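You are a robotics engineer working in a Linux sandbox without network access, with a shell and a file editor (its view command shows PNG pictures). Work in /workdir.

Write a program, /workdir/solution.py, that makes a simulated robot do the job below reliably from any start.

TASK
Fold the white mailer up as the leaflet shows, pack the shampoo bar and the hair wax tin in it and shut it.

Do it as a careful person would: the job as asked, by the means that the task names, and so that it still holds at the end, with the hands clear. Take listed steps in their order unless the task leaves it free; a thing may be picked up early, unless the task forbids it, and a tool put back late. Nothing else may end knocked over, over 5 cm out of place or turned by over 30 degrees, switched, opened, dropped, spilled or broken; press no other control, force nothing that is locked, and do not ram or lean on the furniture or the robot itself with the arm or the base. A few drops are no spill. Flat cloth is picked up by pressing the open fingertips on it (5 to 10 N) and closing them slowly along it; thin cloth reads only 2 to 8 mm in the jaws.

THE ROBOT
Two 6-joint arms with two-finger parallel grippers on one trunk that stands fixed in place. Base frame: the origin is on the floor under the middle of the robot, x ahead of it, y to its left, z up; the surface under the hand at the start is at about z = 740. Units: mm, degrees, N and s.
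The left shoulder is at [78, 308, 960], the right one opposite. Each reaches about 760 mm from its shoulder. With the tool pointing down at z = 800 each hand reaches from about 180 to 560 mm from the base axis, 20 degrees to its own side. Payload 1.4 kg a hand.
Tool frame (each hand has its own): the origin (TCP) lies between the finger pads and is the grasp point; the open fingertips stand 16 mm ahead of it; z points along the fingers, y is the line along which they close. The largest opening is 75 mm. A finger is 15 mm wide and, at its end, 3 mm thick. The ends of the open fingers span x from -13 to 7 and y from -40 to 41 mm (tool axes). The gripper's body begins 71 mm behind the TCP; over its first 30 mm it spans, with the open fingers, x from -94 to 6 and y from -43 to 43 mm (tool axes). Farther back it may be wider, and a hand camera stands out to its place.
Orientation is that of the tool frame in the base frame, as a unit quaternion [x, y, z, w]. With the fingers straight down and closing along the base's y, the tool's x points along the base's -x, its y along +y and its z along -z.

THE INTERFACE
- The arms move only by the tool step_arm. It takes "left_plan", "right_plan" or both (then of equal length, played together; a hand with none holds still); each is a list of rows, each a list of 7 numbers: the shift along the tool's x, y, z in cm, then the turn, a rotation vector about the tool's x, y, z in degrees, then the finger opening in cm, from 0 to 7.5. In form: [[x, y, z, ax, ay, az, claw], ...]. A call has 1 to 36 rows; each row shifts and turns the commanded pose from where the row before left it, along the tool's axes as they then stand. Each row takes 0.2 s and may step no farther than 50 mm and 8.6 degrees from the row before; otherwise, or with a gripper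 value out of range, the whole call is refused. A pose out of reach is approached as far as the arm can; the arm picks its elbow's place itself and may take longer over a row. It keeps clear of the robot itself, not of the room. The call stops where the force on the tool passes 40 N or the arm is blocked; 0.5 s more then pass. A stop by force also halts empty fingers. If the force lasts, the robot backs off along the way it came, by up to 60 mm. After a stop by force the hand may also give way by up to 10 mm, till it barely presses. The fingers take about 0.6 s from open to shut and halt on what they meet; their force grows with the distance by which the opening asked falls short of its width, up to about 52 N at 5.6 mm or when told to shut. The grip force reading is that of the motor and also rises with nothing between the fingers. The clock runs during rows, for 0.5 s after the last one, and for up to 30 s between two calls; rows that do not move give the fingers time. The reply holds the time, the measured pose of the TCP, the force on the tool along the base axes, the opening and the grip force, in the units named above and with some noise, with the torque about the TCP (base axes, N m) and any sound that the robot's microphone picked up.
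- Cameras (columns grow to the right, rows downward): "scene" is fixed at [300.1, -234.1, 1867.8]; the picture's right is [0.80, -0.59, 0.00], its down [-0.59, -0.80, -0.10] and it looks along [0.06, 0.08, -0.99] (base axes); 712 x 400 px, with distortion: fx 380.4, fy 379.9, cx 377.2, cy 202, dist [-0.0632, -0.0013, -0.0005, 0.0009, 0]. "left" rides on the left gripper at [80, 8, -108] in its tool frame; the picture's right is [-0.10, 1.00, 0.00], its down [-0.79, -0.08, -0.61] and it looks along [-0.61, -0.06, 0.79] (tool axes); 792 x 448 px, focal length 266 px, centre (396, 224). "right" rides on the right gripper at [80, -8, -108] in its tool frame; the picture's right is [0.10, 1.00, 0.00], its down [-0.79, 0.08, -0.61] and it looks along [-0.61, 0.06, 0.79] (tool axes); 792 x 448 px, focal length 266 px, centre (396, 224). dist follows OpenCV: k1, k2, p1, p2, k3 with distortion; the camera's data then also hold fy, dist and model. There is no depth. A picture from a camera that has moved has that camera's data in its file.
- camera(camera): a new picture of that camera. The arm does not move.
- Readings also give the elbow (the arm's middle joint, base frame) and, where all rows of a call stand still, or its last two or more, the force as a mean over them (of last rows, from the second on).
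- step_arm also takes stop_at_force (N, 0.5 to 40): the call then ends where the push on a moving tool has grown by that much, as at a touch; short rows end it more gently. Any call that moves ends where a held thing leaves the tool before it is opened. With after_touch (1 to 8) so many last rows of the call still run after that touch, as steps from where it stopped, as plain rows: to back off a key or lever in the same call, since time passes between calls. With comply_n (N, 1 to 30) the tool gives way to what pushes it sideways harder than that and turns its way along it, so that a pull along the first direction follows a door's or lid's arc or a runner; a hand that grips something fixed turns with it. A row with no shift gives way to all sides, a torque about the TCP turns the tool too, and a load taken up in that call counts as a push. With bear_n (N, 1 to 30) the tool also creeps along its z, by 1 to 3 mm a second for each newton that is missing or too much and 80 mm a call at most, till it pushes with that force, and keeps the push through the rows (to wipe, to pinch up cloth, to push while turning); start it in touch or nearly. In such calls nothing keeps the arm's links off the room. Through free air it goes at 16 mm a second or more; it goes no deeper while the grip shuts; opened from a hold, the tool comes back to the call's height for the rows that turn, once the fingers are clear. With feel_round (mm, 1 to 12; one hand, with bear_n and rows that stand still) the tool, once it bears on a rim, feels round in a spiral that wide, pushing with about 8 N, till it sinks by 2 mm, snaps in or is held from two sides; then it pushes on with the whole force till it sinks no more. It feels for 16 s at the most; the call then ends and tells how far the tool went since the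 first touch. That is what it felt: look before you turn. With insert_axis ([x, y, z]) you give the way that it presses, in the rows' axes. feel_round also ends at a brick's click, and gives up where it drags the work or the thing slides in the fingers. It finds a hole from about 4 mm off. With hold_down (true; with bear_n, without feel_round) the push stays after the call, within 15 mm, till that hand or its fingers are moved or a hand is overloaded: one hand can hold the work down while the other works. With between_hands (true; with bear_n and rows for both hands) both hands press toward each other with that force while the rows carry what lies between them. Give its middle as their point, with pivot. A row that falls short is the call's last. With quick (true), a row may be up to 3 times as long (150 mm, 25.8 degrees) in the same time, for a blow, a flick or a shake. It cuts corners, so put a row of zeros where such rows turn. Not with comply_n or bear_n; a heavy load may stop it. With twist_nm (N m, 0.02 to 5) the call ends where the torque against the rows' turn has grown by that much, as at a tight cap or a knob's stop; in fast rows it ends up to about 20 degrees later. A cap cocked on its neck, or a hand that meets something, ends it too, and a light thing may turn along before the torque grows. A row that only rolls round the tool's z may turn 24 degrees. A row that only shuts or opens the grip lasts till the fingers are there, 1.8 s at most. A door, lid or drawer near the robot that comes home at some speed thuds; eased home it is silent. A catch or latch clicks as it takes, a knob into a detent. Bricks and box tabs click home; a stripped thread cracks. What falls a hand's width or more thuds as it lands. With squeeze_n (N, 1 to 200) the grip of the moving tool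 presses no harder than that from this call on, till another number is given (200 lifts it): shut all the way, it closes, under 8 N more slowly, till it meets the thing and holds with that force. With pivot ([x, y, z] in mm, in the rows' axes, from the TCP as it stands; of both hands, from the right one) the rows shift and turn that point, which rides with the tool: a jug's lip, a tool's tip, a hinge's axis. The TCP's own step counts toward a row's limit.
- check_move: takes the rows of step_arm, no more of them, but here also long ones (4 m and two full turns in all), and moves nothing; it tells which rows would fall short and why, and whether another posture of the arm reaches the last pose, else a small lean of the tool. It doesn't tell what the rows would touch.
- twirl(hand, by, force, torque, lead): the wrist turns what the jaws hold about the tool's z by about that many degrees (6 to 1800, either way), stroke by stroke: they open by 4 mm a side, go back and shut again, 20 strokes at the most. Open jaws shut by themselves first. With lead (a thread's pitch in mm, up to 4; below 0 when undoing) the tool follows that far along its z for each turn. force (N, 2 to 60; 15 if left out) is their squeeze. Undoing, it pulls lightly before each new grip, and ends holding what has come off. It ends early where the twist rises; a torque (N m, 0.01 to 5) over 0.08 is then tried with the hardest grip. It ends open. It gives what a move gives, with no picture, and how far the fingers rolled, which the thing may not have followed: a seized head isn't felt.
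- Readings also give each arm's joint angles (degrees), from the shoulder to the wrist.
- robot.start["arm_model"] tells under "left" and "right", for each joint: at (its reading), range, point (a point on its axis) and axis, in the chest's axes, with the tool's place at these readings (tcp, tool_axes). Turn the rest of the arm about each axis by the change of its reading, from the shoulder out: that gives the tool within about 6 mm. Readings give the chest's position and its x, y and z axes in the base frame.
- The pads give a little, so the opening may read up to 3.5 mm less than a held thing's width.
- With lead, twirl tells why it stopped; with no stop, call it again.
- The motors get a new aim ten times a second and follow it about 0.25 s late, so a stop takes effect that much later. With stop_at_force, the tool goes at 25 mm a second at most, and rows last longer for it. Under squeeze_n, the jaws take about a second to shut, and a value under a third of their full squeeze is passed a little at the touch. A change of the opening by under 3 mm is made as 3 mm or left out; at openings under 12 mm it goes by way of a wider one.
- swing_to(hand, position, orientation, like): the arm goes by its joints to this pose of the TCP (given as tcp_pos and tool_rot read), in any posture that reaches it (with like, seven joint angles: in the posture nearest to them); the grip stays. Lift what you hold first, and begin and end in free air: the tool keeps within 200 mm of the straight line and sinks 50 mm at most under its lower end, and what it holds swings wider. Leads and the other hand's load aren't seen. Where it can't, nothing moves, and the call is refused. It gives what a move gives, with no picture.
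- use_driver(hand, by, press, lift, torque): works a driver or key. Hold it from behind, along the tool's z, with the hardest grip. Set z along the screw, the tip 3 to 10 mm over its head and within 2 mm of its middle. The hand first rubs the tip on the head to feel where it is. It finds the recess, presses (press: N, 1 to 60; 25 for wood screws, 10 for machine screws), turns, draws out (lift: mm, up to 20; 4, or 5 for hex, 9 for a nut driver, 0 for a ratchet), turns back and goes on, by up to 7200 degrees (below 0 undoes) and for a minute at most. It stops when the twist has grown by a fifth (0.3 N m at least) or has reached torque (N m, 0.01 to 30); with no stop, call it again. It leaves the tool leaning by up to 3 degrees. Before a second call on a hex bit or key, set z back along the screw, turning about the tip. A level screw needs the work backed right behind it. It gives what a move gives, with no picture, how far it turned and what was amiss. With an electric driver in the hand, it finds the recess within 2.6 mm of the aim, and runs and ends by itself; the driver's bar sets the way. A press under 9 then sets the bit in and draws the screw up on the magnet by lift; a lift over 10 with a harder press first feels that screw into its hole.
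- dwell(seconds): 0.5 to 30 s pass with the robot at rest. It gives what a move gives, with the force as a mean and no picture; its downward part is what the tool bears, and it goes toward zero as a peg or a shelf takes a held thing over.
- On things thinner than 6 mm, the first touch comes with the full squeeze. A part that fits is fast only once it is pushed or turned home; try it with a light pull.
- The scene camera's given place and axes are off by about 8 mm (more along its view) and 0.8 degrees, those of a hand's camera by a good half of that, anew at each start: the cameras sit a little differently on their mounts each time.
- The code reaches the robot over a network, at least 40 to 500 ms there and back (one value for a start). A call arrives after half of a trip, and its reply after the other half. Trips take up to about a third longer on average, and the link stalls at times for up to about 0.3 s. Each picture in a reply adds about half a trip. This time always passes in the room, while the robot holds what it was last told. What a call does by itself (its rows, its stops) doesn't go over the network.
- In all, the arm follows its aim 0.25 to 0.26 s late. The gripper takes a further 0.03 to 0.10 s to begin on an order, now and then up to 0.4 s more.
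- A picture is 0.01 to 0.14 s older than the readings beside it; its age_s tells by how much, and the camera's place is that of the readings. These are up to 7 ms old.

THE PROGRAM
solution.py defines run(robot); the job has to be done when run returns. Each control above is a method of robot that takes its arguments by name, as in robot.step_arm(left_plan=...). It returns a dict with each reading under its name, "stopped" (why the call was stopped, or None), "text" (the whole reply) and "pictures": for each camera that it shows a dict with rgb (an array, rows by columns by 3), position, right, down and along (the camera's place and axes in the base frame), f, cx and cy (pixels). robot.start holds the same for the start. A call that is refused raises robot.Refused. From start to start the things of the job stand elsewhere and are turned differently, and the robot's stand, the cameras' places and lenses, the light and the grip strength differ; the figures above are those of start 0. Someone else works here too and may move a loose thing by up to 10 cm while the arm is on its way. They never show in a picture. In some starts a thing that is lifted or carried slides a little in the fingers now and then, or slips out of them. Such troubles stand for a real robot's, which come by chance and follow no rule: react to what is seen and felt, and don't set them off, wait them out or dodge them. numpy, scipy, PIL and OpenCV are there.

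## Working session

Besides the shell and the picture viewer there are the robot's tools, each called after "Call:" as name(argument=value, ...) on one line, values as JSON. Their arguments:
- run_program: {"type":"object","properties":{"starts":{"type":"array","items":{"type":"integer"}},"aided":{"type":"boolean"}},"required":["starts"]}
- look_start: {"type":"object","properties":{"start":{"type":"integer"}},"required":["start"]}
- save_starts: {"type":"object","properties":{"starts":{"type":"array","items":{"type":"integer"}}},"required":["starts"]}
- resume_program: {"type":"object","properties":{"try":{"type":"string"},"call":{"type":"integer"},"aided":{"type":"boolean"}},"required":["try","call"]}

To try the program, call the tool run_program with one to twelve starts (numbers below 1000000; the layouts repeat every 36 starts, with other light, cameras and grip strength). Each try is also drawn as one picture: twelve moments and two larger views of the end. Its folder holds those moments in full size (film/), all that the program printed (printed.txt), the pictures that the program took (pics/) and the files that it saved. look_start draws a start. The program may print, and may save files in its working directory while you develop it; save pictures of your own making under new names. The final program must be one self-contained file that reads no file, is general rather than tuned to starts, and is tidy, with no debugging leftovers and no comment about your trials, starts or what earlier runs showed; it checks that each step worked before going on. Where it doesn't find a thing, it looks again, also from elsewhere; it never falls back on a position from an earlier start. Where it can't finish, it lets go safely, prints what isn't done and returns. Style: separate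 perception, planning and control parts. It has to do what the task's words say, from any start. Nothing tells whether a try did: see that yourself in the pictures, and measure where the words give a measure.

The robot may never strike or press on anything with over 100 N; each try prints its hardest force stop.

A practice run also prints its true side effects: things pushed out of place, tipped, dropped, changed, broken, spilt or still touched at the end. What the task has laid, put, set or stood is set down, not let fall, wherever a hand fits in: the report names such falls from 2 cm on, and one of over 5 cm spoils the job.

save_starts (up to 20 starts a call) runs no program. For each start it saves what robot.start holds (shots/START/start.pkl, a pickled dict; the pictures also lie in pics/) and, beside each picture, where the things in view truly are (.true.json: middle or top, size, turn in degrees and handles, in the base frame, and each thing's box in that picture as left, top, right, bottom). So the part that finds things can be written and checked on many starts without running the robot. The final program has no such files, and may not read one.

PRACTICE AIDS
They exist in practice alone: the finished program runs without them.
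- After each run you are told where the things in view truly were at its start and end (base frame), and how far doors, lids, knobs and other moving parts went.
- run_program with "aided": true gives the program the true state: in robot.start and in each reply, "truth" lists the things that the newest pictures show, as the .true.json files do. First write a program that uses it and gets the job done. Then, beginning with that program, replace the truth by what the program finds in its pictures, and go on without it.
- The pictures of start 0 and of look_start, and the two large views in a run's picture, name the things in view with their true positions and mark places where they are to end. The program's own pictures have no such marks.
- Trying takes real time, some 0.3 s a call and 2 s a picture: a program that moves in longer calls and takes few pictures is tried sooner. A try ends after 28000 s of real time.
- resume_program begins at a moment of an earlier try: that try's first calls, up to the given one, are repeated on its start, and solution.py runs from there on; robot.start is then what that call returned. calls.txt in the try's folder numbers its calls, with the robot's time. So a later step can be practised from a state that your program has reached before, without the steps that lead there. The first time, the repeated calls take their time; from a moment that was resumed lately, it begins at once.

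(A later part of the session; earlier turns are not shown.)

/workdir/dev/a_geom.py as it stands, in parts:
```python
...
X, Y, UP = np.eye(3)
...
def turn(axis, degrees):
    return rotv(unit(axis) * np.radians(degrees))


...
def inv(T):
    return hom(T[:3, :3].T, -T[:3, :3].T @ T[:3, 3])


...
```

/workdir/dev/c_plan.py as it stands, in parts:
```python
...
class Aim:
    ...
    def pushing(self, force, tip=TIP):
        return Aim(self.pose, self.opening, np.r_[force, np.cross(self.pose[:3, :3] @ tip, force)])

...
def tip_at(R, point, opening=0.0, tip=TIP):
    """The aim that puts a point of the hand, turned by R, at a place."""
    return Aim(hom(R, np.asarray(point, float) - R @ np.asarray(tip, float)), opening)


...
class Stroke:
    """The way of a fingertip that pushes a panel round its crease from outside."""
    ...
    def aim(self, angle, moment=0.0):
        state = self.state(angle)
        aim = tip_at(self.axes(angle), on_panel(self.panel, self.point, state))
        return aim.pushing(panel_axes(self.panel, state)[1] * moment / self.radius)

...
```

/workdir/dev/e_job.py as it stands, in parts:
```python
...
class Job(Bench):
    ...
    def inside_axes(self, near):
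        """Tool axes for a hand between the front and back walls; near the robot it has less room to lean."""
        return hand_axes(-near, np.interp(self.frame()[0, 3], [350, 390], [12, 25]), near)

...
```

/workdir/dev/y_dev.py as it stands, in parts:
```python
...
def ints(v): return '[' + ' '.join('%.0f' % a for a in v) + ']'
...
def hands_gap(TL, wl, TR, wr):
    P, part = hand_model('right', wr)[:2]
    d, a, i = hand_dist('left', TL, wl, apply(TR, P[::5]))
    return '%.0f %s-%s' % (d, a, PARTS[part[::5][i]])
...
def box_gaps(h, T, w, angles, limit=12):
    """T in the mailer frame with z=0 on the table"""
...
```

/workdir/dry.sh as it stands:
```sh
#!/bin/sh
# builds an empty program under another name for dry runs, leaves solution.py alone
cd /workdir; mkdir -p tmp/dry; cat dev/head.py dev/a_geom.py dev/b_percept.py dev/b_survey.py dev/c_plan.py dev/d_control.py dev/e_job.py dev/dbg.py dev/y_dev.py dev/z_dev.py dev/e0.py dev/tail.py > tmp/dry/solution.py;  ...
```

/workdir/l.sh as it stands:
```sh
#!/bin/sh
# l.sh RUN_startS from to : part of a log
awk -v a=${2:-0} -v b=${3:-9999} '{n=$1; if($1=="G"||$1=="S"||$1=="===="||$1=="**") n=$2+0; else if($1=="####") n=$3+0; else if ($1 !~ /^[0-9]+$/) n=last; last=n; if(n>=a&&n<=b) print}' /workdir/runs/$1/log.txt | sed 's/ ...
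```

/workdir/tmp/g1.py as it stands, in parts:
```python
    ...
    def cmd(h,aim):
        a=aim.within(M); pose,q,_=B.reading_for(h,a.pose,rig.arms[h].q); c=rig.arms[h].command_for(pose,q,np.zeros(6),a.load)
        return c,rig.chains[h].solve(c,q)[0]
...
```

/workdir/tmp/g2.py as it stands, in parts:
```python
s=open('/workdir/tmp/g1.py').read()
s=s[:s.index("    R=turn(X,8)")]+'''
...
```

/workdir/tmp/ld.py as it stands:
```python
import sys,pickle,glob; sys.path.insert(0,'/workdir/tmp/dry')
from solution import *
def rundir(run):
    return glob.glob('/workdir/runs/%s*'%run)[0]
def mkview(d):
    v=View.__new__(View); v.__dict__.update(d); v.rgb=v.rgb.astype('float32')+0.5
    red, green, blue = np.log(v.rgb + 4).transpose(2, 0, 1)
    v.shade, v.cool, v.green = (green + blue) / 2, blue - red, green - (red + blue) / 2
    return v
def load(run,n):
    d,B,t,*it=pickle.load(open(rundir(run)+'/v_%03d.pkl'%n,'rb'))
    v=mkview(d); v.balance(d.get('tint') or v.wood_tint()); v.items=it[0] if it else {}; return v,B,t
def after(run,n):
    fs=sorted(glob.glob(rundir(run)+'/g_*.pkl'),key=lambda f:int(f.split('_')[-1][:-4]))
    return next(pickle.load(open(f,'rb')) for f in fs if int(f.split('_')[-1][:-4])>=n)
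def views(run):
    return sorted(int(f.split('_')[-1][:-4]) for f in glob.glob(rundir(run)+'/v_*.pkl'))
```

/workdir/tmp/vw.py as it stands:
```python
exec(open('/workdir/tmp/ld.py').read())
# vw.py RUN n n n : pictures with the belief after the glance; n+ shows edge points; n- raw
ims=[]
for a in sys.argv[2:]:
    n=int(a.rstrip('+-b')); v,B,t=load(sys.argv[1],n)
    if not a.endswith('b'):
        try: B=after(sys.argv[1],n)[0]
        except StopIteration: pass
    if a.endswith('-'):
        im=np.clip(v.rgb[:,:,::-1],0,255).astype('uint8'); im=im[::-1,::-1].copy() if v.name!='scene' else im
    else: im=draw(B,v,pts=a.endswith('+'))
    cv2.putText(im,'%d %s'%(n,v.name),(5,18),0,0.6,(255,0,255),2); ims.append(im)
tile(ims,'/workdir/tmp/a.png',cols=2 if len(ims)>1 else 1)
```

```bash
cd /workdir && ./l.sh 075_start26 312 400 | cut -c1-200; echo; ./l.sh 075_start13 120 200 | cut -c1-200
```

```text
312 t607 release:1322 l[-59 -51 114] d[1 -1 1] F[1 3 -3] w30
313 t610 fold_side:1797 l[-337 -87 179] d[0 -1 -1] F[0 -2 0] w74 r[342 -80 181] d[-1 2 1] F[-3 -6 -3] w75
  G 314-316 fold_side:1798 slr 0.90/623 0.3s B[415 2 -90] err[-8.4 6.7 -0.1] 
==== 316 t610 pack the thing on the left
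317 t612 look_out:1388 l[-338 -84 180] d[0 1 0] F[-1 -3 -1] w74 r[342 -82 181] d[0 2 1] F[-1 0 1] w75
  S 320 locate:1428 bar slr [479 455 180] true [488 449 750 180 0]
321 t615 pick:1442 l[-438 18 121] d[-3 0 1] F[2 -4 -1] w74
  S 322 pick:1443 bar l [479 457 180] true [488 449 750 180 0]
323 t617 pick:1442 l[-455 34 51] d[0 1 0] F[1 1 2] w74
  S 324 pick:1443 bar l [480 456 178] true [488 449 750 180 0]
325 t618 pick:1453 l[-454 46 30] d[1 -1 0] F[0 -2 1] w74
326 t620 pick:1454 l[-455 65 4] d[-1 0 -1] F[0 -2 1] w74
327 t622 pick:1455 l[-456 66 5] d[-1 2 0] F[-3 4 -1] w52
328 t623 pick:1456 l[-455 66 25] d[-1 2 2] F[1 -3 -1] w51 | bar[488 450 770 179 0]
329 t628 pack:1496 l[-181 -14 27] d[1 0 1] F[1 2 2] w51 | bar[406 177 772 -179 0]
  G 330-331 pack:1497 sr 0.93/383 0.2s B[415 2 -90] err[-8.3 6.5 -0.1] 
  S 332 pack:1498 bar l [400 175 169] true [406 177 773 -179 0]
333 t634 pack:1500 l[32 -7 86] d[-1 -2 0] F[-4 -4 -1] w51 | bar[410 -37 831 -180 13]
334 t637 pack:1501 l[30 0 13] d[-1 -1 -1] F[0 -1 0] w51 | bar[417 -35 759 -180 13]
335 t638 pack:1503 l[31 0 13] d[0 -1 -1] F[1 -1 2] w61 | bar[417 -37 753 -180 0]
336 t644 pack:1505 l[-97 -19 86] d[0 -2 0] F[1 1 -1] w61
337 t646 pack:1506 l[-339 -88 179] d[-1 -3 -1] F[1 -3 -1] w75
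  G 338-340 pack:1507 slr 0.93/624 0.3s B[413 2 -90] err[-7.5 5.9 -0.1] 
  S 343 pack:1508 bar slr [413 -69 361] true [417 -37 753 -180 0]
#### TROUBLE 343 Trouble('the shampoo bar did not stay in the mailer')
344 t649 withdraw:1272 l[-339 -87 178] d[-1 -1 -1] F[0 3 2] w75
345 t650 withdraw:1272 l[-339 -88 178] d[-1 -1 0] F[-1 1 1] w75
346 t652 withdraw:1272 l[-339 -88 239] d[-1 1 0] F[1 0 -2] w75
   !! STOP a pose was out of reach
347 t654 withdraw:1272 l[-339 -89 268] d[-1 -1 -14] F[0 1 0] w75 MARGIN0
348 t655 withdraw:1272 l[-338 -84 251] d[0 2 1] F[0 0 1] w75 MARGIN2
349 t656 withdraw:1275 l[-338 -82 271] d[0 2 1] F[-1 4 2] w75
350 t658 withdraw:1275 l[-337 -88 178] d[1 -4 -2] F[1 -7 -2] w75
351 t659 withdraw:1272 r[342 -82 180] d[0 0 -1] F[0 5 1] w75
352 t660 withdraw:1272 r[342 -82 180] d[0 -1 0] F[0 1 0] w75
353 t662 withdraw:1272 r[342 -85 240] d[0 -1 0] F[-1 0 -2] w75
354 t663 withdraw:1272 r[341 -84 281] d[0 0 -2] F[-1 -2 -2] w75 MARGIN4
355 t665 withdraw:1272 r[340 -81 248] d[-1 0 -2] F[0 0 0] w75
356 t666 withdraw:1275 r[342 -83 268] d[0 0 -2] F[1 3 2] w75
357 t668 withdraw:1275 r[343 -82 180] d[1 1 0] F[0 1 3] w75
  G 358-360 attempt:1925 slr 0.93/623 0.3s B[413 2 -90] err[-8.1 5.6 -0.1] 
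361 t670 look_out:1388 l[-338 -84 179] d[0 -1 -1] F[1 -3 -1] w75 r[342 -83 178] d[0 0 -2] F[0 0 1] w75
  S 364 locate:1428 bar slr [412 -68 2] true [417 -37 753 -180 0]
365 t674 pick:1442 l[33 -33 124] d[0 2 4] F[4 7 1] w75 | lid=5
  S 366 pick:1443 bar l [425 -33 181] true [417 -37 753 -180 0]
367 t676 pick:1442 l[32 -20 48] d[-3 0 -2] F[-5 -4 0] w75 | box[421 -6 741 -89 0]
  S 368 pick:1443 bar l None true [417 -38 753 -179 0]
#### TROUBLE 368 Trouble('the shampoo bar is no longer where it was')
369 t678 withdraw:1272 l[31 -20 45] d[-2 0 -3] F[-4 -3 1] w75
370 t679 withdraw:1272 l[31 -20 45] d[-1 0 -3] F[-2 -1 1] w75
371 t681 withdraw:1272 l[33 -54 95] d[0 0 -2] F[1 1 0] w75
372 t683 withdraw:1272 l[34 -56 182] d[1 0 -1] F[0 -1 -2] w75
373 t685 withdraw:1272 l[33 -62 250] d[0 -1 0] F[0 0 -2] w75
374 t688 withdraw:1275 l[-340 -85 269] d[-1 -2 -1] F[1 -2 -1] w75
375 t689 withdraw:1275 l[-338 -81 180] d[0 2 0] F[1 0 1] w75
376 t690 withdraw:1272 r[341 -83 177] d[-1 0 -1] F[0 0 0] w75
377 t691 withdraw:1272 r[341 -83 177] d[0 0 -1] F[0 0 1] w75
378 t693 withdraw:1272 r[341 -85 238] d[0 1 0] F[0 4 1] w75
379 t694 withdraw:1272 r[340 -84 281] d[-1 1 -1] F[-1 -3 -2] w75 MARGIN3
380 t696 withdraw:1272 r[340 -82 250] d[-1 1 0] F[0 0 1] w75
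381 t697 withdraw:1275 r[341 -82 271] d[-1 1 1] F[1 3 2] w75
382 t699 withdraw:1275 r[342 -82 179] d[0 0 -1] F[0 -2 0] w75
  G 383-385 attempt:1925 slr 0.88/675 0.3s B[412 0 -89] err[-8.8 6.4 -0.0] innerL=103/96
386 t701 look_out:1388 l[-341 -76 178] d[0 0 -2] F[0 2 1] w75 r[339 -88 178] d[0 0 -2] F[0 -1 0] w75
  S 389 locate:1428 bar slr [413 -71 2] true [417 -38 753 -179 0]
390 t705 pick:1442 l[37 -34 120] d[2 0 0] F[-3 -3 0] w75
  S 391 pick:1443 bar l [426 -33 183] true [417 -38 753 -179 0]
392 t708 pick:1442 l[34 -19 52] d[-1 -1 2] F[-2 -1 2] w75 | box[421 -8 741 -88 0] bar[417 -40 753 -178 0]
  S 393 pick:1443 bar l None true [417 -40 753 -178 0]
#### TROUBLE 393 Trouble('the shampoo bar is no longer where it was')
EXIT

  G 120-122 raise_back:1601 slr 0.94/434 0.3s B[416 -1 176] err[-3.2 -2.1 0.2] 
==== 122 t239 raise the front wall
123 t246 raise_front:1612 r[-1 55 192] d[-1 0 0] F[-4 -6 3] w30
124 t248 raise_front:1613 r[0 55 189] d[0 1 -4] F[-4 -3 1] w8
125 t250 raise_front:1614 l[20 -140 26] d[0 0 1] F[0 1 1] w0
  G 126-126 raise_front:1614 l 0.91/151 0.1s B[415 -1 177] err[-3.7 -2.8 -0.4] 
127 t252 raise_front:1614 l[21 -140 23] d[1 0 -2] F[3 1 -1] w0
128 t256 raise_front:1616 r[2 151 166] d[2 1 0] F[-1 -1 1] w3 | box[420 -11 754 177 13] tuck=-2 back=73
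129 t257 get_under:1550 l[20 -126 8] d[0 0 1] F[0 0 1] w0
130 t259 get_under:1550 l[20 -126 8] d[0 0 1] F[2 1 1] w0
131 t262 get_under:1551 l[20 -95 2] d[0 0 0] F[-1 -1 -1] w0
132 t265 raise_front:1619 r[0 58 191] d[0 4 -2] F[3 4 -2] w3 | box[420 -14 746 176 3] back=91
133 t267 raise_front:1620 r[0 57 192] d[0 2 -1] F[1 2 0] w30 | box[420 -14 744 177 3] back=88
  G 134-135 raise_front:1625 ls 0.94/404 0.2s B[417 -17 176] err[-2.8 -3.3 -0.7] front=9/0 back=84/88
136 t273 hold:1310 r[19 23 15] d[-1 1 0] F[-1 -3 0] w0 | back=85
  G 137-137 hold:1310 r 0.66/83 0.1s B[418 -18 176] err[-1.9 -2.8 -1.4] front=7/0
138 t275 hold:1310 r[21 23 15] d[1 1 0] F[2 2 0] w0
139 t276 hold:1310 r[20 21 15] d[0 -1 0] F[2 2 1] w0
140 t281 hold:1311 r[24 23 2] d[4 1 -1] F[3 2 26] w0 | box[420 -15 741 177 0] front=7
  G 141-141 raise_front:1628 l 0.98/96 0.1s B[418 -19 176] err[-1.6 -3.6 -1.3] 
142 t284 raise_front:1629 l[22 -67 46] d[2 3 5] F[0 -5 -4] w0 | front=71
143 t287 bend:1326 l[20 -51 41] d[0 -37 15] F[0 -3 4] w0 | front=89
144 t289 bend:1334 l[22 -52 34] d[2 -37 9] F[-1 -4 2] w0
145 t290 bend:1334 l[24 -53 29] d[4 -39 3] F[0 -5 2] w0 | front=86
146 t292 bend:1334 l[26 -55 22] d[6 -40 -3] F[-6 -4 0] w0 | front=80
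147 t293 bend:1334 l[29 -57 13] d[9 -43 -13] F[-1 -4 1] w0 | front=65
148 t294 bend:1334 l[30 -57 10] d[10 -42 -15] F[2 -4 4] w0 | front=61
150 t304 set_upright:1558 l[34 -58 21] d[14 16 -18] F[-4 -2 -5] w0 | front=68
  G 151-152 set_upright:1559 ls 0.92/399 0.2s B[417 -21 176] err[-3.8 -5.2 0.2] feL=-5/0
153 t307 bend:1326 l[33 -62 20] d[13 -48 -5] F[-3 -2 -4] w0
154 t308 bend:1334 l[34 -62 20] d[14 -48 -6] F[-3 -2 -4] w0
155 t310 bend:1334 l[35 -62 18] d[15 -48 -7] F[-3 -3 -2] w0
156 t311 bend:1334 l[35 -62 17] d[15 -48 -8] F[-2 -4 1] w0
157 t312 bend:1334 l[42 -62 11] d[22 -47 -15] F[4 -2 1] w0 | front=62
159 t327 set_upright:1558 l[45 -64 22] d[25 11 -17] F[5 -2 -1] w0 | front=68
  G 160-161 set_upright:1559 ls 0.91/416 0.2s B[417 -21 176] err[-3.8 -4.9 0.2] feL=-6/0
   !! STOP a pose was out of reach
162 t330 bend:1326 l[45 -64 22] d[25 -49 -3] F[1 -1 -4] w0
#### TROUBLE 162 Trouble('a pose was out of reach')
163 t331 withdraw:1272 l[45 -64 23] d[0 0 0] F[2 -2 -4] w0
164 t332 withdraw:1272 l[45 -64 22] d[0 -1 0] F[-2 -2 -5] w16 | front=83
165 t334 withdraw:1272 l[39 -95 84] d[-3 11 19] F[1 0 -1] w16 | front=47
166 t336 withdraw:1272 l[39 -106 177] d[-2 2 17] F[-3 0 -1] w16
167 t339 withdraw:1272 l[37 -123 267] d[-1 -6 17] F[1 0 -2] w16
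168 t342 withdraw:1275 l[105 -363 267] d[-5 -9 -3] F[4 2 -3] w75
169 t343 withdraw:1275 l[104 -354 174] d[-7 0 -6] F[3 0 0] w75
170 t348 withdraw:1272 r[22 19 5] d[-3 -2 4] F[-2 -3 2] w0
171 t349 withdraw:1272 r[22 24 6] d[-3 3 5] F[-1 -1 4] w16
172 t351 withdraw:1272 r[47 14 56] d[-1 2 0] F[-1 0 -1] w16
173 t353 withdraw:1272 r[49 11 153] d[0 -1 -1] F[0 -1 -1] w16
174 t356 withdraw:1272 r[54 11 250] d[1 0 0] F[3 0 -3] w16
175 t358 withdraw:1275 r[66 324 270] d[0 0 0] F[2 0 -2] w74
176 t360 withdraw:1275 r[65 323 180] d[-1 -1 0] F[-1 0 1] w74
  G 177-179 attempt:1925 slr 0.86/633 2.6s B[416 -17 176] err[-5.5 -3.0 0.3] feR=-4/0 front=80/47 feL=-5/0
180 t368 raise_front:1624 l[18 -59 61] d[-2 14 21] F[6 -2 2] w30
  G 181-181 raise_front:1624 l 0.74/181 0.1s B[417 -19 176] err[-4.4 -5.4 0.2] front=80/47 feR=-4/0 feL=-6/0
182 t370 raise_front:1624 l[17 -60 61] d[-3 13 21] F[1 0 -1] w0
183 t372 raise_front:1624 l[18 -61 60] d[-2 12 21] F[-1 0 0] w0
184 t373 raise_front:1624 l[18 -61 60] d[-2 12 20] F[0 0 0] w0
185 t374 raise_front:1624 l[18 -61 60] d[-2 12 20] F[0 -1 0] w0
  G 186-187 raise_front:1625 ls 0.91/341 0.2s B[417 -18 176] err[-3.9 -4.4 -0.0] front=89/47 feR=-7/0 feL=-6/0
188 t382 hold:1310 r[19 22 15] d[-1 0 0] F[3 3 1] w0
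  G 189-190 hold:1310 r 0.90/341 0.3s B[419 -17 176] err[-2.2 -3.1 -0.2] front=85/47 feR=-7/0 feL=-7/0
191 t384 hold:1310 r[19 22 14] d[-1 0 -1] F[1 3 0] w0
192 t389 hold:1311 r[25 25 1] d[5 3 -2] F[1 1 24] w0
  G 193-193 raise_front:1628 l 0.84/107 0.1s B[418 -18 176] err[-3.0 -4.3 0.2] front=85/47 feR=-7/0 feL=-7/0 beL=-13/-10
194 t391 raise_front:1629 l[18 -55 66] d[-2 14 24] F[3 -1 1] w0
195 t394 bend:1326 l[23 -41 49] d[3 -26 23] F[0 0 1] w0
196 t395 bend:1334 l[27 -40 42] d[7 -26 16] F[2 0 1] w0
197 t397 bend:1334 l[30 -41 35] d[10 -27 10] F[-1 0 0] w0
198 t398 bend:1334 l[35 -42 27] d[15 -28 1] F[0 -1 2] w0
199 t399 bend:1334 l[37 -44 20] d[17 -29 -5] F[-3 -1 -1] w0 | front=39
200 t401 bend:1334 l[39 -45 14] d[19 -31 -12] F[3 -1 2] w0 | front=34
```

```bash
cd /workdir && cat > solution.py <<'EOF'
import numpy as np
def run(robot):
    def go(rows, **k):
        r = robot.step_arm(right_plan=rows, **k)
        print(len(rows), np.round(r['right_tcp_pos'], 1), np.round(r['right_joint angles'], 1), r['stopped'], [l for l in r['text'].split('\n') if 'reach' in l])
        return r
    z = [0, 0, 0, 0, 0, 0, 7.5]
    go([z, z])
    n = 0
    for i in range(14):
        r = go([[0, 0, -1.0, 0, 0, 0, 7.5]]); n += 1
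    go([z, z])
    go([[0, 0, 1.0, 0, 0, 0, 7.5]] * n + [z, z])
    go([z, z])
EOF
```

```text
(no output)
```

Call:
run_program(starts=[0])

```text
start 0: the program ran to its end; ended at 19 s after 18 calls; force stops 0; side effects: none; picture: runs/076_start0/film.png
truly, at the start (base frame, mm): white mailer middle [480.0, -58.0, 741.0], turned 180.0 degrees; shampoo bar middle [527.0, 154.0, 750.0], turned -16.0 degrees; white mailer inside top [480.0, -62.0, 743.0], turned 180.0 degrees; hair wax tin middle [380.0, -459.0, 749.0], turned 34.0 degrees; white mailer right back ear middle [377.0, -138.0, 741.0], turned to 0.0 degrees (shut 90.0, open 0.0); white mailer right lid wing middle [385.0, -220.0, 741.0], turned to 0.0 degrees (shut 90.0, open 0.0); white mailer right inner wall middle [299.0, -57.0, 741.0], turned to -0.0 degrees (shut 90.0, open 0.0); white mailer right wall top middle [332.0, -57.0, 741.0], turned to -0.0 degrees (shut 90.0, open 0.0); white mailer right outer wall middle [366.0, -58.0, 741.0], turned to -0.0 degrees (shut 90.0, open 0.0); white mailer lid middle [479.0, -220.0, 741.0], turned to -0.0 degrees (shut 90.0, open 0.0); white mailer back wall middle [480.0, -140.0, 741.0], turned to -0.0 degrees (shut 90.0, open 0.0); white mailer right front ear middle [378.0, 23.0, 741.0], turned to -0.0 degrees (shut 90.0, open 0.0); white mailer tuck flap middle [479.0, -297.0, 741.0], turned to -0.0 degrees (shut 90.0, open 0.0); white mailer front wall middle [480.0, 24.0, 741.0], turned to 0.0 degrees (shut 90.0, open 0.0); white mailer left lid wing middle [574.0, -221.0, 741.0], turned to 0.0 degrees (shut 90.0, open 0.0); white mailer left back ear middle [582.0, -139.0, 741.0], turned to 0.0 degrees (shut 90.0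, open 0.0)
truly, at the end (base frame, mm): white mailer middle [480.0, -58.0, 741.0], turned 180.0 degrees; shampoo bar middle [527.0, 154.0, 750.0], turned -16.0 degrees; white mailer inside top [480.0, -62.0, 743.0], turned 180.0 degrees; hair wax tin middle [380.0, -459.0, 749.0], turned 34.0 degrees; white mailer right back ear middle [377.0, -138.0, 741.0], turned to 0.0 degrees (shut 90.0, open 0.0); white mailer right lid wing middle [385.0, -220.0, 741.0], turned to 0.0 degrees (shut 90.0, open 0.0); white mailer right inner wall middle [299.0, -57.0, 741.0], turned to -0.0 degrees (shut 90.0, open 0.0); white mailer right wall top middle [332.0, -57.0, 741.0], turned to -0.0 degrees (shut 90.0, open 0.0); white mailer right outer wall middle [366.0, -58.0, 741.0], turned to -0.0 degrees (shut 90.0, open 0.0); white mailer lid middle [479.0, -220.0, 741.0], turned to -0.0 degrees (shut 90.0, open 0.0); white mailer back wall middle [480.0, -140.0, 741.0], turned to -0.0 degrees (shut 90.0, open 0.0); white mailer right front ear middle [378.0, 23.0, 741.0], turned to -0.0 degrees (shut 90.0, open 0.0); white mailer tuck flap middle [479.0, -297.0, 741.0], turned to -0.0 degrees (shut 90.0, open 0.0); white mailer front wall middle [480.0, 24.0, 741.0], turned to 0.0 degrees (shut 90.0, open 0.0); white mailer left lid wing middle [574.0, -221.0, 741.0], turned to 0.0 degrees (shut 90.0, open 0.0); white mailer left back ear middle [582.0, -139.0, 741.0], turned to 0.0 degrees (shut 90.0, open 0.0)
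truly, parts that move: white mailer right back ear turns from 90 (shut) to 0 (open) degrees: 0 at the start, 0 to 0 on the way, 0 at the end; white mailer right lid wing turns from 90 (shut) to 0 (open) degrees: 0 at the start, 0 to 0 on the way, 0 at the end; white mailer right inner wall turns from 90 (shut) to 0 (open) degrees: -0 at the start, -0 to -0 on the way, -0 at the end; white mailer right wall top turns from 90 (shut) to 0 (open) degrees: -0 at the start, -0 to -0 on the way, -0 at the end; white mailer right outer wall turns from 90 (shut) to 0 (open) degrees: -0 at the start, -0 to -0 on the way, -0 at the end; white mailer lid turns from 90 (shut) to 0 (open) degrees: -0 at the start, -0 to -0 on the way, -0 at the end; white mailer back wall turns from 90 (shut) to 0 (open) degrees: -0 at the start, -0 to -0 on the way, -0 at the end; white mailer right front ear turns from 90 (shut) to 0 (open) degrees: -0 at the start, -0 to -0 on the way, -0 at the end
 its end (1 is at the shoulder); short by 10.0 mm and 0.0 degrees)']
1 [ 275.7 -188.5 1034.4] [23.1  3.1  0.  89.  87.5 89.8 23.2] None ['right hand out of reach, approached as far as the arm can: row 1 (row 1: joint 4 at its end (1 is at the shoulder); short by 10.0 mm and 0.0 degrees)']
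1 [ 275.6 -188.3 1035.3] [23.1  3.1  0.  88.7 87.8 89.8 23.2] None ['right hand out of reach, approached as far as the arm can: row 1 (row 1: joint 4 at its end (1 is at the shoulder); short by 9.0 mm and 0.0 degrees)']
1 [ 275.9 -188.3 1035.5] [23.   3.   0.  88.8 87.7 89.7 23.2] None ['right hand out of reach, approached as far as the arm can: row 1 (row 1: joint 4 at its end (1 is at the shoulder); short by 9.0 mm and 0.0 degrees)']
1 [ 275.9 -188.4 1035.5] [23.   3.   0.  88.8 87.7 89.7 23.2] None ['right hand out of reach, approached as far as the arm can: row 1 (row 1: joint 4 at its end (1 is at the shoulder); short by 10.0 mm and 0.0 degrees)']
1 [ 275.7 -188.5 1035.6] [23.   3.   0.  88.7 87.8 89.7 23.2] None ['right hand out of reach, approached as far as the arm can: row 1 (row 1: joint 4 at its end (1 is at the shoulder); short by 10.0 mm and 0.0 degrees)']
1 [ 275.5 -188.6 1036.6] [23.1  2.7  0.  88.8 87.7 89.8 23.2] None ['right hand out of reach, approached as far as the arm can: row 1 (row 1: joint 4 at its end (1 is at the shoulder); short by 10.0 mm and 0.0 degrees)']
1 [ 275.5 -188.6 1036.6] [23.1  2.7  0.  88.8 87.7 89.7 23.2] None ['right hand out of reach, approached as far as the arm can: row 1 (row 1: joint 4 at its end (1 is at the shoulder); short by 9.0 mm and 0.0 degrees)']
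1 [ 275.3 -188.5 1036.6] [23.1  2.7  0.  88.7 87.8 89.7 23.2] None ['right hand out of reach, approached as far as the arm can: row 1 (row 1: joint 4 at its end (1 is at the shoulder); short by 10.0 mm and 0.0 degrees)']
1 [ 275.3 -188.5 1036.7] [23.1  2.7  0.  88.7 87.8 89.7 23.2] None ['right hand out of reach, approached as far as the arm can: row 1 (row 1: joint 4 at its end (1 is at the shoulder); short by 9.0 mm and 0.0 degrees)']
1 [ 275.  -188.5 1037.7] [23.2  2.5  0.  88.7 87.8 89.7 23.2] None ['right hand out of reach, approached as far as the arm can: row 1 (row 1: joint 4 at its end (1 is at the shoulder); short by 10.0 mm and 0.0 degrees)']
2 [ 275.  -188.5 1037.7] [23.2  2.5  0.  88.7 87.8 89.7 23.2] None []
16 [ 279.9 -185.8  900. ] [ 23.2   4.6   0.  118.1  55.5  89.7  23.3] None []
2 [ 279.9 -185.8  899.9] [ 23.2   4.6   0.  118.1  55.5  89.7  23.4] None []
```

```bash
cd /workdir && cat tmp/g1.py; cat tmp/d9.py tmp/d10.py tmp/d11.py
```

```text
exec(open('/workdir/tmp/ld.py').read())
import re
def seg(P, a, b):
    d = b - a; u = np.clip((P - a) @ d / (d @ d), 0, 1)
    return np.linalg.norm(P - a - u[:, None] * d, axis=1)
def ss(a,b,c,d): return seg(a+np.linspace(0,1,30)[:,None]*(b-a),c,d).min()
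for run in ('075_start26','075_start15','075_start13','075_start1/','075_start18'):
    run=run.rstrip('/'); D='/workdir/runs/'+run
    L=open(D+'/log.txt').read()
    n=int(re.search(r'==== (\d+) \S+ raise the front',L)[1]); job,_=pickle.load(open(D+'/ck_%d.pkl'%n,'rb'))
    g=int(re.search(r'G (\d+)-\d+ raise_front:1628',L)[1]); B=pickle.load(open(D+'/g_%03d.pkl'%g,'rb'))[0]
    job.belief.x=B.x; rig=job.rig; holder,pusher,near=job.sides(); x=20*near[0]; M=job.frame()
    stroke = Stroke('front', 44, x, lambda angle: hand_axes(Y, np.interp(angle, [90, 130], [48, 57]), near), {})
    def cmd(h,aim):
        a=aim.within(M); pose,q,_=B.reading_for(h,a.pose,rig.arms[h].q); c=rig.arms[h].command_for(pose,q,np.zeros(6),a.load)
        return c,rig.chains[h].solve(c,q)[0]
    R=turn(X,8)@job.inside_axes(near)
    Th,qh=cmd(holder,tip_at(R,[x,22,3]).pushing(-24*UP))
    print(run,pusher,ints(M[:2,3]),'holder cmd',ints(apply(inv(M)@Th,TIP)))
    for ang,mom in ((110,150),(125,150),(135,150),(143,150),(151,150),(151,350),(151,600)):
        Tp,qp=cmd(pusher,stroke.aim(ang,mom)); Ph=rig.chains[holder].links(qh)[1]; Pp=rig.chains[pusher].links(qp)[1]
        ch=np.vstack([Ph[2:],Th[:3,3]]); cp=np.vstack([Pp[2:],Tp[:3,3]])
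        TT={holder:Th,pusher:Tp}
        print('  ',ang,mom,'gap',hands_gap(TT['left'],0,TT['right'],0),'tcp %.0f'%np.linalg.norm(Th[:3,3]-Tp[:3,3]),'axis',[ '%.0f'%ss(apply(Th,[0,0,-z]),apply(Th,[0,0,-150]),apply(Tp,[0,0,-z]),apply(Tp,[0,0,-150])) for z in (30,70)], 'wrist',[ '%.0f'%ss(apply(Th,[-44,0,-z]),apply(Th,[-44,0,-190]),apply(Tp,[-44,0,-z]),apply(Tp,[-44,0,-190])) for z in (70,100,140)],'links',['%.0f'%ss(ch[i],ch[i+1],cp[i],cp[i+1]) for i in range(3)])
exec(open('/workdir/dev/dry.py').read())
import sys
LOW=[]
_ag=all_gaps
def all_gaps(rig,T,q,w,M,angles,hands):
    for h in hands:
        P=apply(T[h],hand_model(h,w[h])[0][::20]); 
        P=np.vstack([P]+[p-r*UP for p,r in rod_points(rig.chains[h].rods(q[h]))])
        LOW.append(P[P[:,2]<TABLE+32])
    return _ag(rig,T,q,w,M,angles,hands)
def low(tag):
    P=np.vstack(LOW); print('LOW',tag,ints(P.min(0)[:2]),ints(P.max(0)[:2])); LOW.clear()
def glance(self,*cams,slid=0,fingertips=False,**bent):
    self.belief.expect(1,**bent)
    if 'lid' in bent and bent['lid']==5: self.belief.expect(1,lid=6)
Job.glance=glance
for x,yaw in ((351,179),(393,179),(425,1)):
    print('=====',x,yaw)
    job=make(x,0,yaw); job.near_edge=x-150; job.leaflet=x+225
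    job.raise_back(); low('back'); job.raise_front(); low('front'); job.face_front(); low('turn')
s=open('/workdir/tmp/d9.py').read(); exec(s[:s.index('for x,yaw in')])
def low(tag):
    if LOW and sum(map(len,LOW)): P=np.vstack(LOW); print('LOW',tag,ints(P.min(0)[:2]),ints(P.max(0)[:2]))
    LOW.clear()
if sys.argv[1]=='A':
    job=make(351,0,179,back=85,lid=-5); job.near_edge=156; job.leaflet=576
    job.raise_front(); low('front'); job.face_front(); low('turn')
else:
  for x in map(float,sys.argv[1:]):
    print('=====',x)
    job=make(x,0,-90,back=86,front=86,lid=-6); job.rig.clicked=True
    ro=Job.roll_over
    Job.roll_over=lambda self,*a:(ro(self,*a),False)[1]
    for h in HANDS:
        HOLD[0]=OTHER[h][0]; job.fold_side(h); low('side '+h)
    Job.roll_over=ro
s=open('/workdir/tmp/d9.py').read(); exec(s[:s.index('for x,yaw in')])
def low(tag):
    if LOW and sum(map(len,LOW)): P=np.vstack(LOW); print('LOW',tag,ints(P.min(0)[:2]),ints(P.max(0)[:2]))
    LOW.clear()
A=dict(front=90,back=90,lid=float(sys.argv[1]))
for t in 'LR': A.update({'outer'+t:90,'top'+t:81,'inner'+t:98,'backear'+t:90,'frontear'+t:90})
Job.sight=lambda self,thing,*c,ground=TABLE: np.array([480,460 if thing is BAR else -460,0.]) if ground==TABLE else None
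def carry(self,hand,*aims,**o): self.rig.move(hand,*[a.opened(51) for a in aims])
Job.carry=carry
for x in map(float,sys.argv[2:]):
    print('=====',x)
    job=make(x,0,-90,**A); job.things={'left':BAR,'right':TIN}; HOLD[0]='x'
    for h in HANDS: job.pack(h)
    for h in ('right','left'):
        HOLD[0]=OTHER[h][0]
        try: job.fold_flaps(h)
        except Trouble as e: print(e)
        low(h)
    job.belief.expect(1,lid=-8,tuck=59)
    job.shut_lid('left')
```

```bash
cd /workdir && cat > tmp/g3.py <<'EOF'
s=open('/workdir/tmp/g1.py').read()
s=s[:s.index("    R=turn(X,8)")]+'''
    row=[]
    for tilt,y,F,rad in ((8,22,24,44),(8,27,24,39),(8,29,24,38),(5,24,24,39),(3,22,24,39),(0,20,24,39),(8,27,24,35),(5,27,24,38)):
        R=turn(X,tilt)@job.inside_axes(near)
        Th,qh=cmd(holder,tip_at(R,[x,y,3]).pushing(-F*UP)); st=Stroke('front',rad,x,stroke.axes,{})
        G=[]
        for ang,mom in [(a,150) for a in range(95,152,8)]+[(151,400),(151,600)]:
            TT={holder:Th,pusher:cmd(pusher,st.aim(ang,mom))[0]}; G.append(float(hands_gap(TT['left'],0,TT['right'],0).split()[0]))
        true=inv(M)@M@tip_at(R,[x,y,3]).pose
        row.append('%d/%d(%s)'%(min(G[:-2]),min(G[-2:]),box_gaps(holder,true,0,dict(back=88,lid=6,front=0),1).replace('floor:f0','f')[:40] if run=='075_start26' else ''))
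    print(run,ints(M[:2,3]),row)
'''
exec(s)
EOF
./dry.sh tmp/g3.py
```

```text
075_start26 [384 -21] ['8/28(f -2 | lid:body -4)', '17/39(f -2 | lid:body -8)', '20/42(f -1 | lid:body -10)', '23/45(f -1 | lid:body -9)', '27/48(f -1 | lid:body -11 | tuck:wrist -2)', '33/53(f -1 | lid:f4 -15 | tuck:wrist -10)', '20/45(f -2 | lid:body -8)', '26/49(f -1 | lid:f4 -12 | tuck:wrist -1)']
075_start15 [358 -15] ['-1/13()', '7/24()', '10/27()', '13/29()', '17/33()', '23/39()', '11/30()', '17/34()']
075_start13 [418 -19] ['4/17()', '14/28()', '17/32()', '19/33()', '23/36()', '30/42()', '18/35()', '23/37()']
075_start1 [416 18] ['14/24()', '24/36()', '27/39()', '30/41()', '33/44()', '39/50()', '28/42()', '33/45()']
075_start18 [409 18] ['15/27()', '26/38()', '28/41()', '31/43()', '35/47()', '42/53()', '29/44()', '35/47()']
```

```bash
cd /workdir && ./dry.sh tmp/vw.py 075_start13 177 178 179 178+
```

```text
(no output)
```

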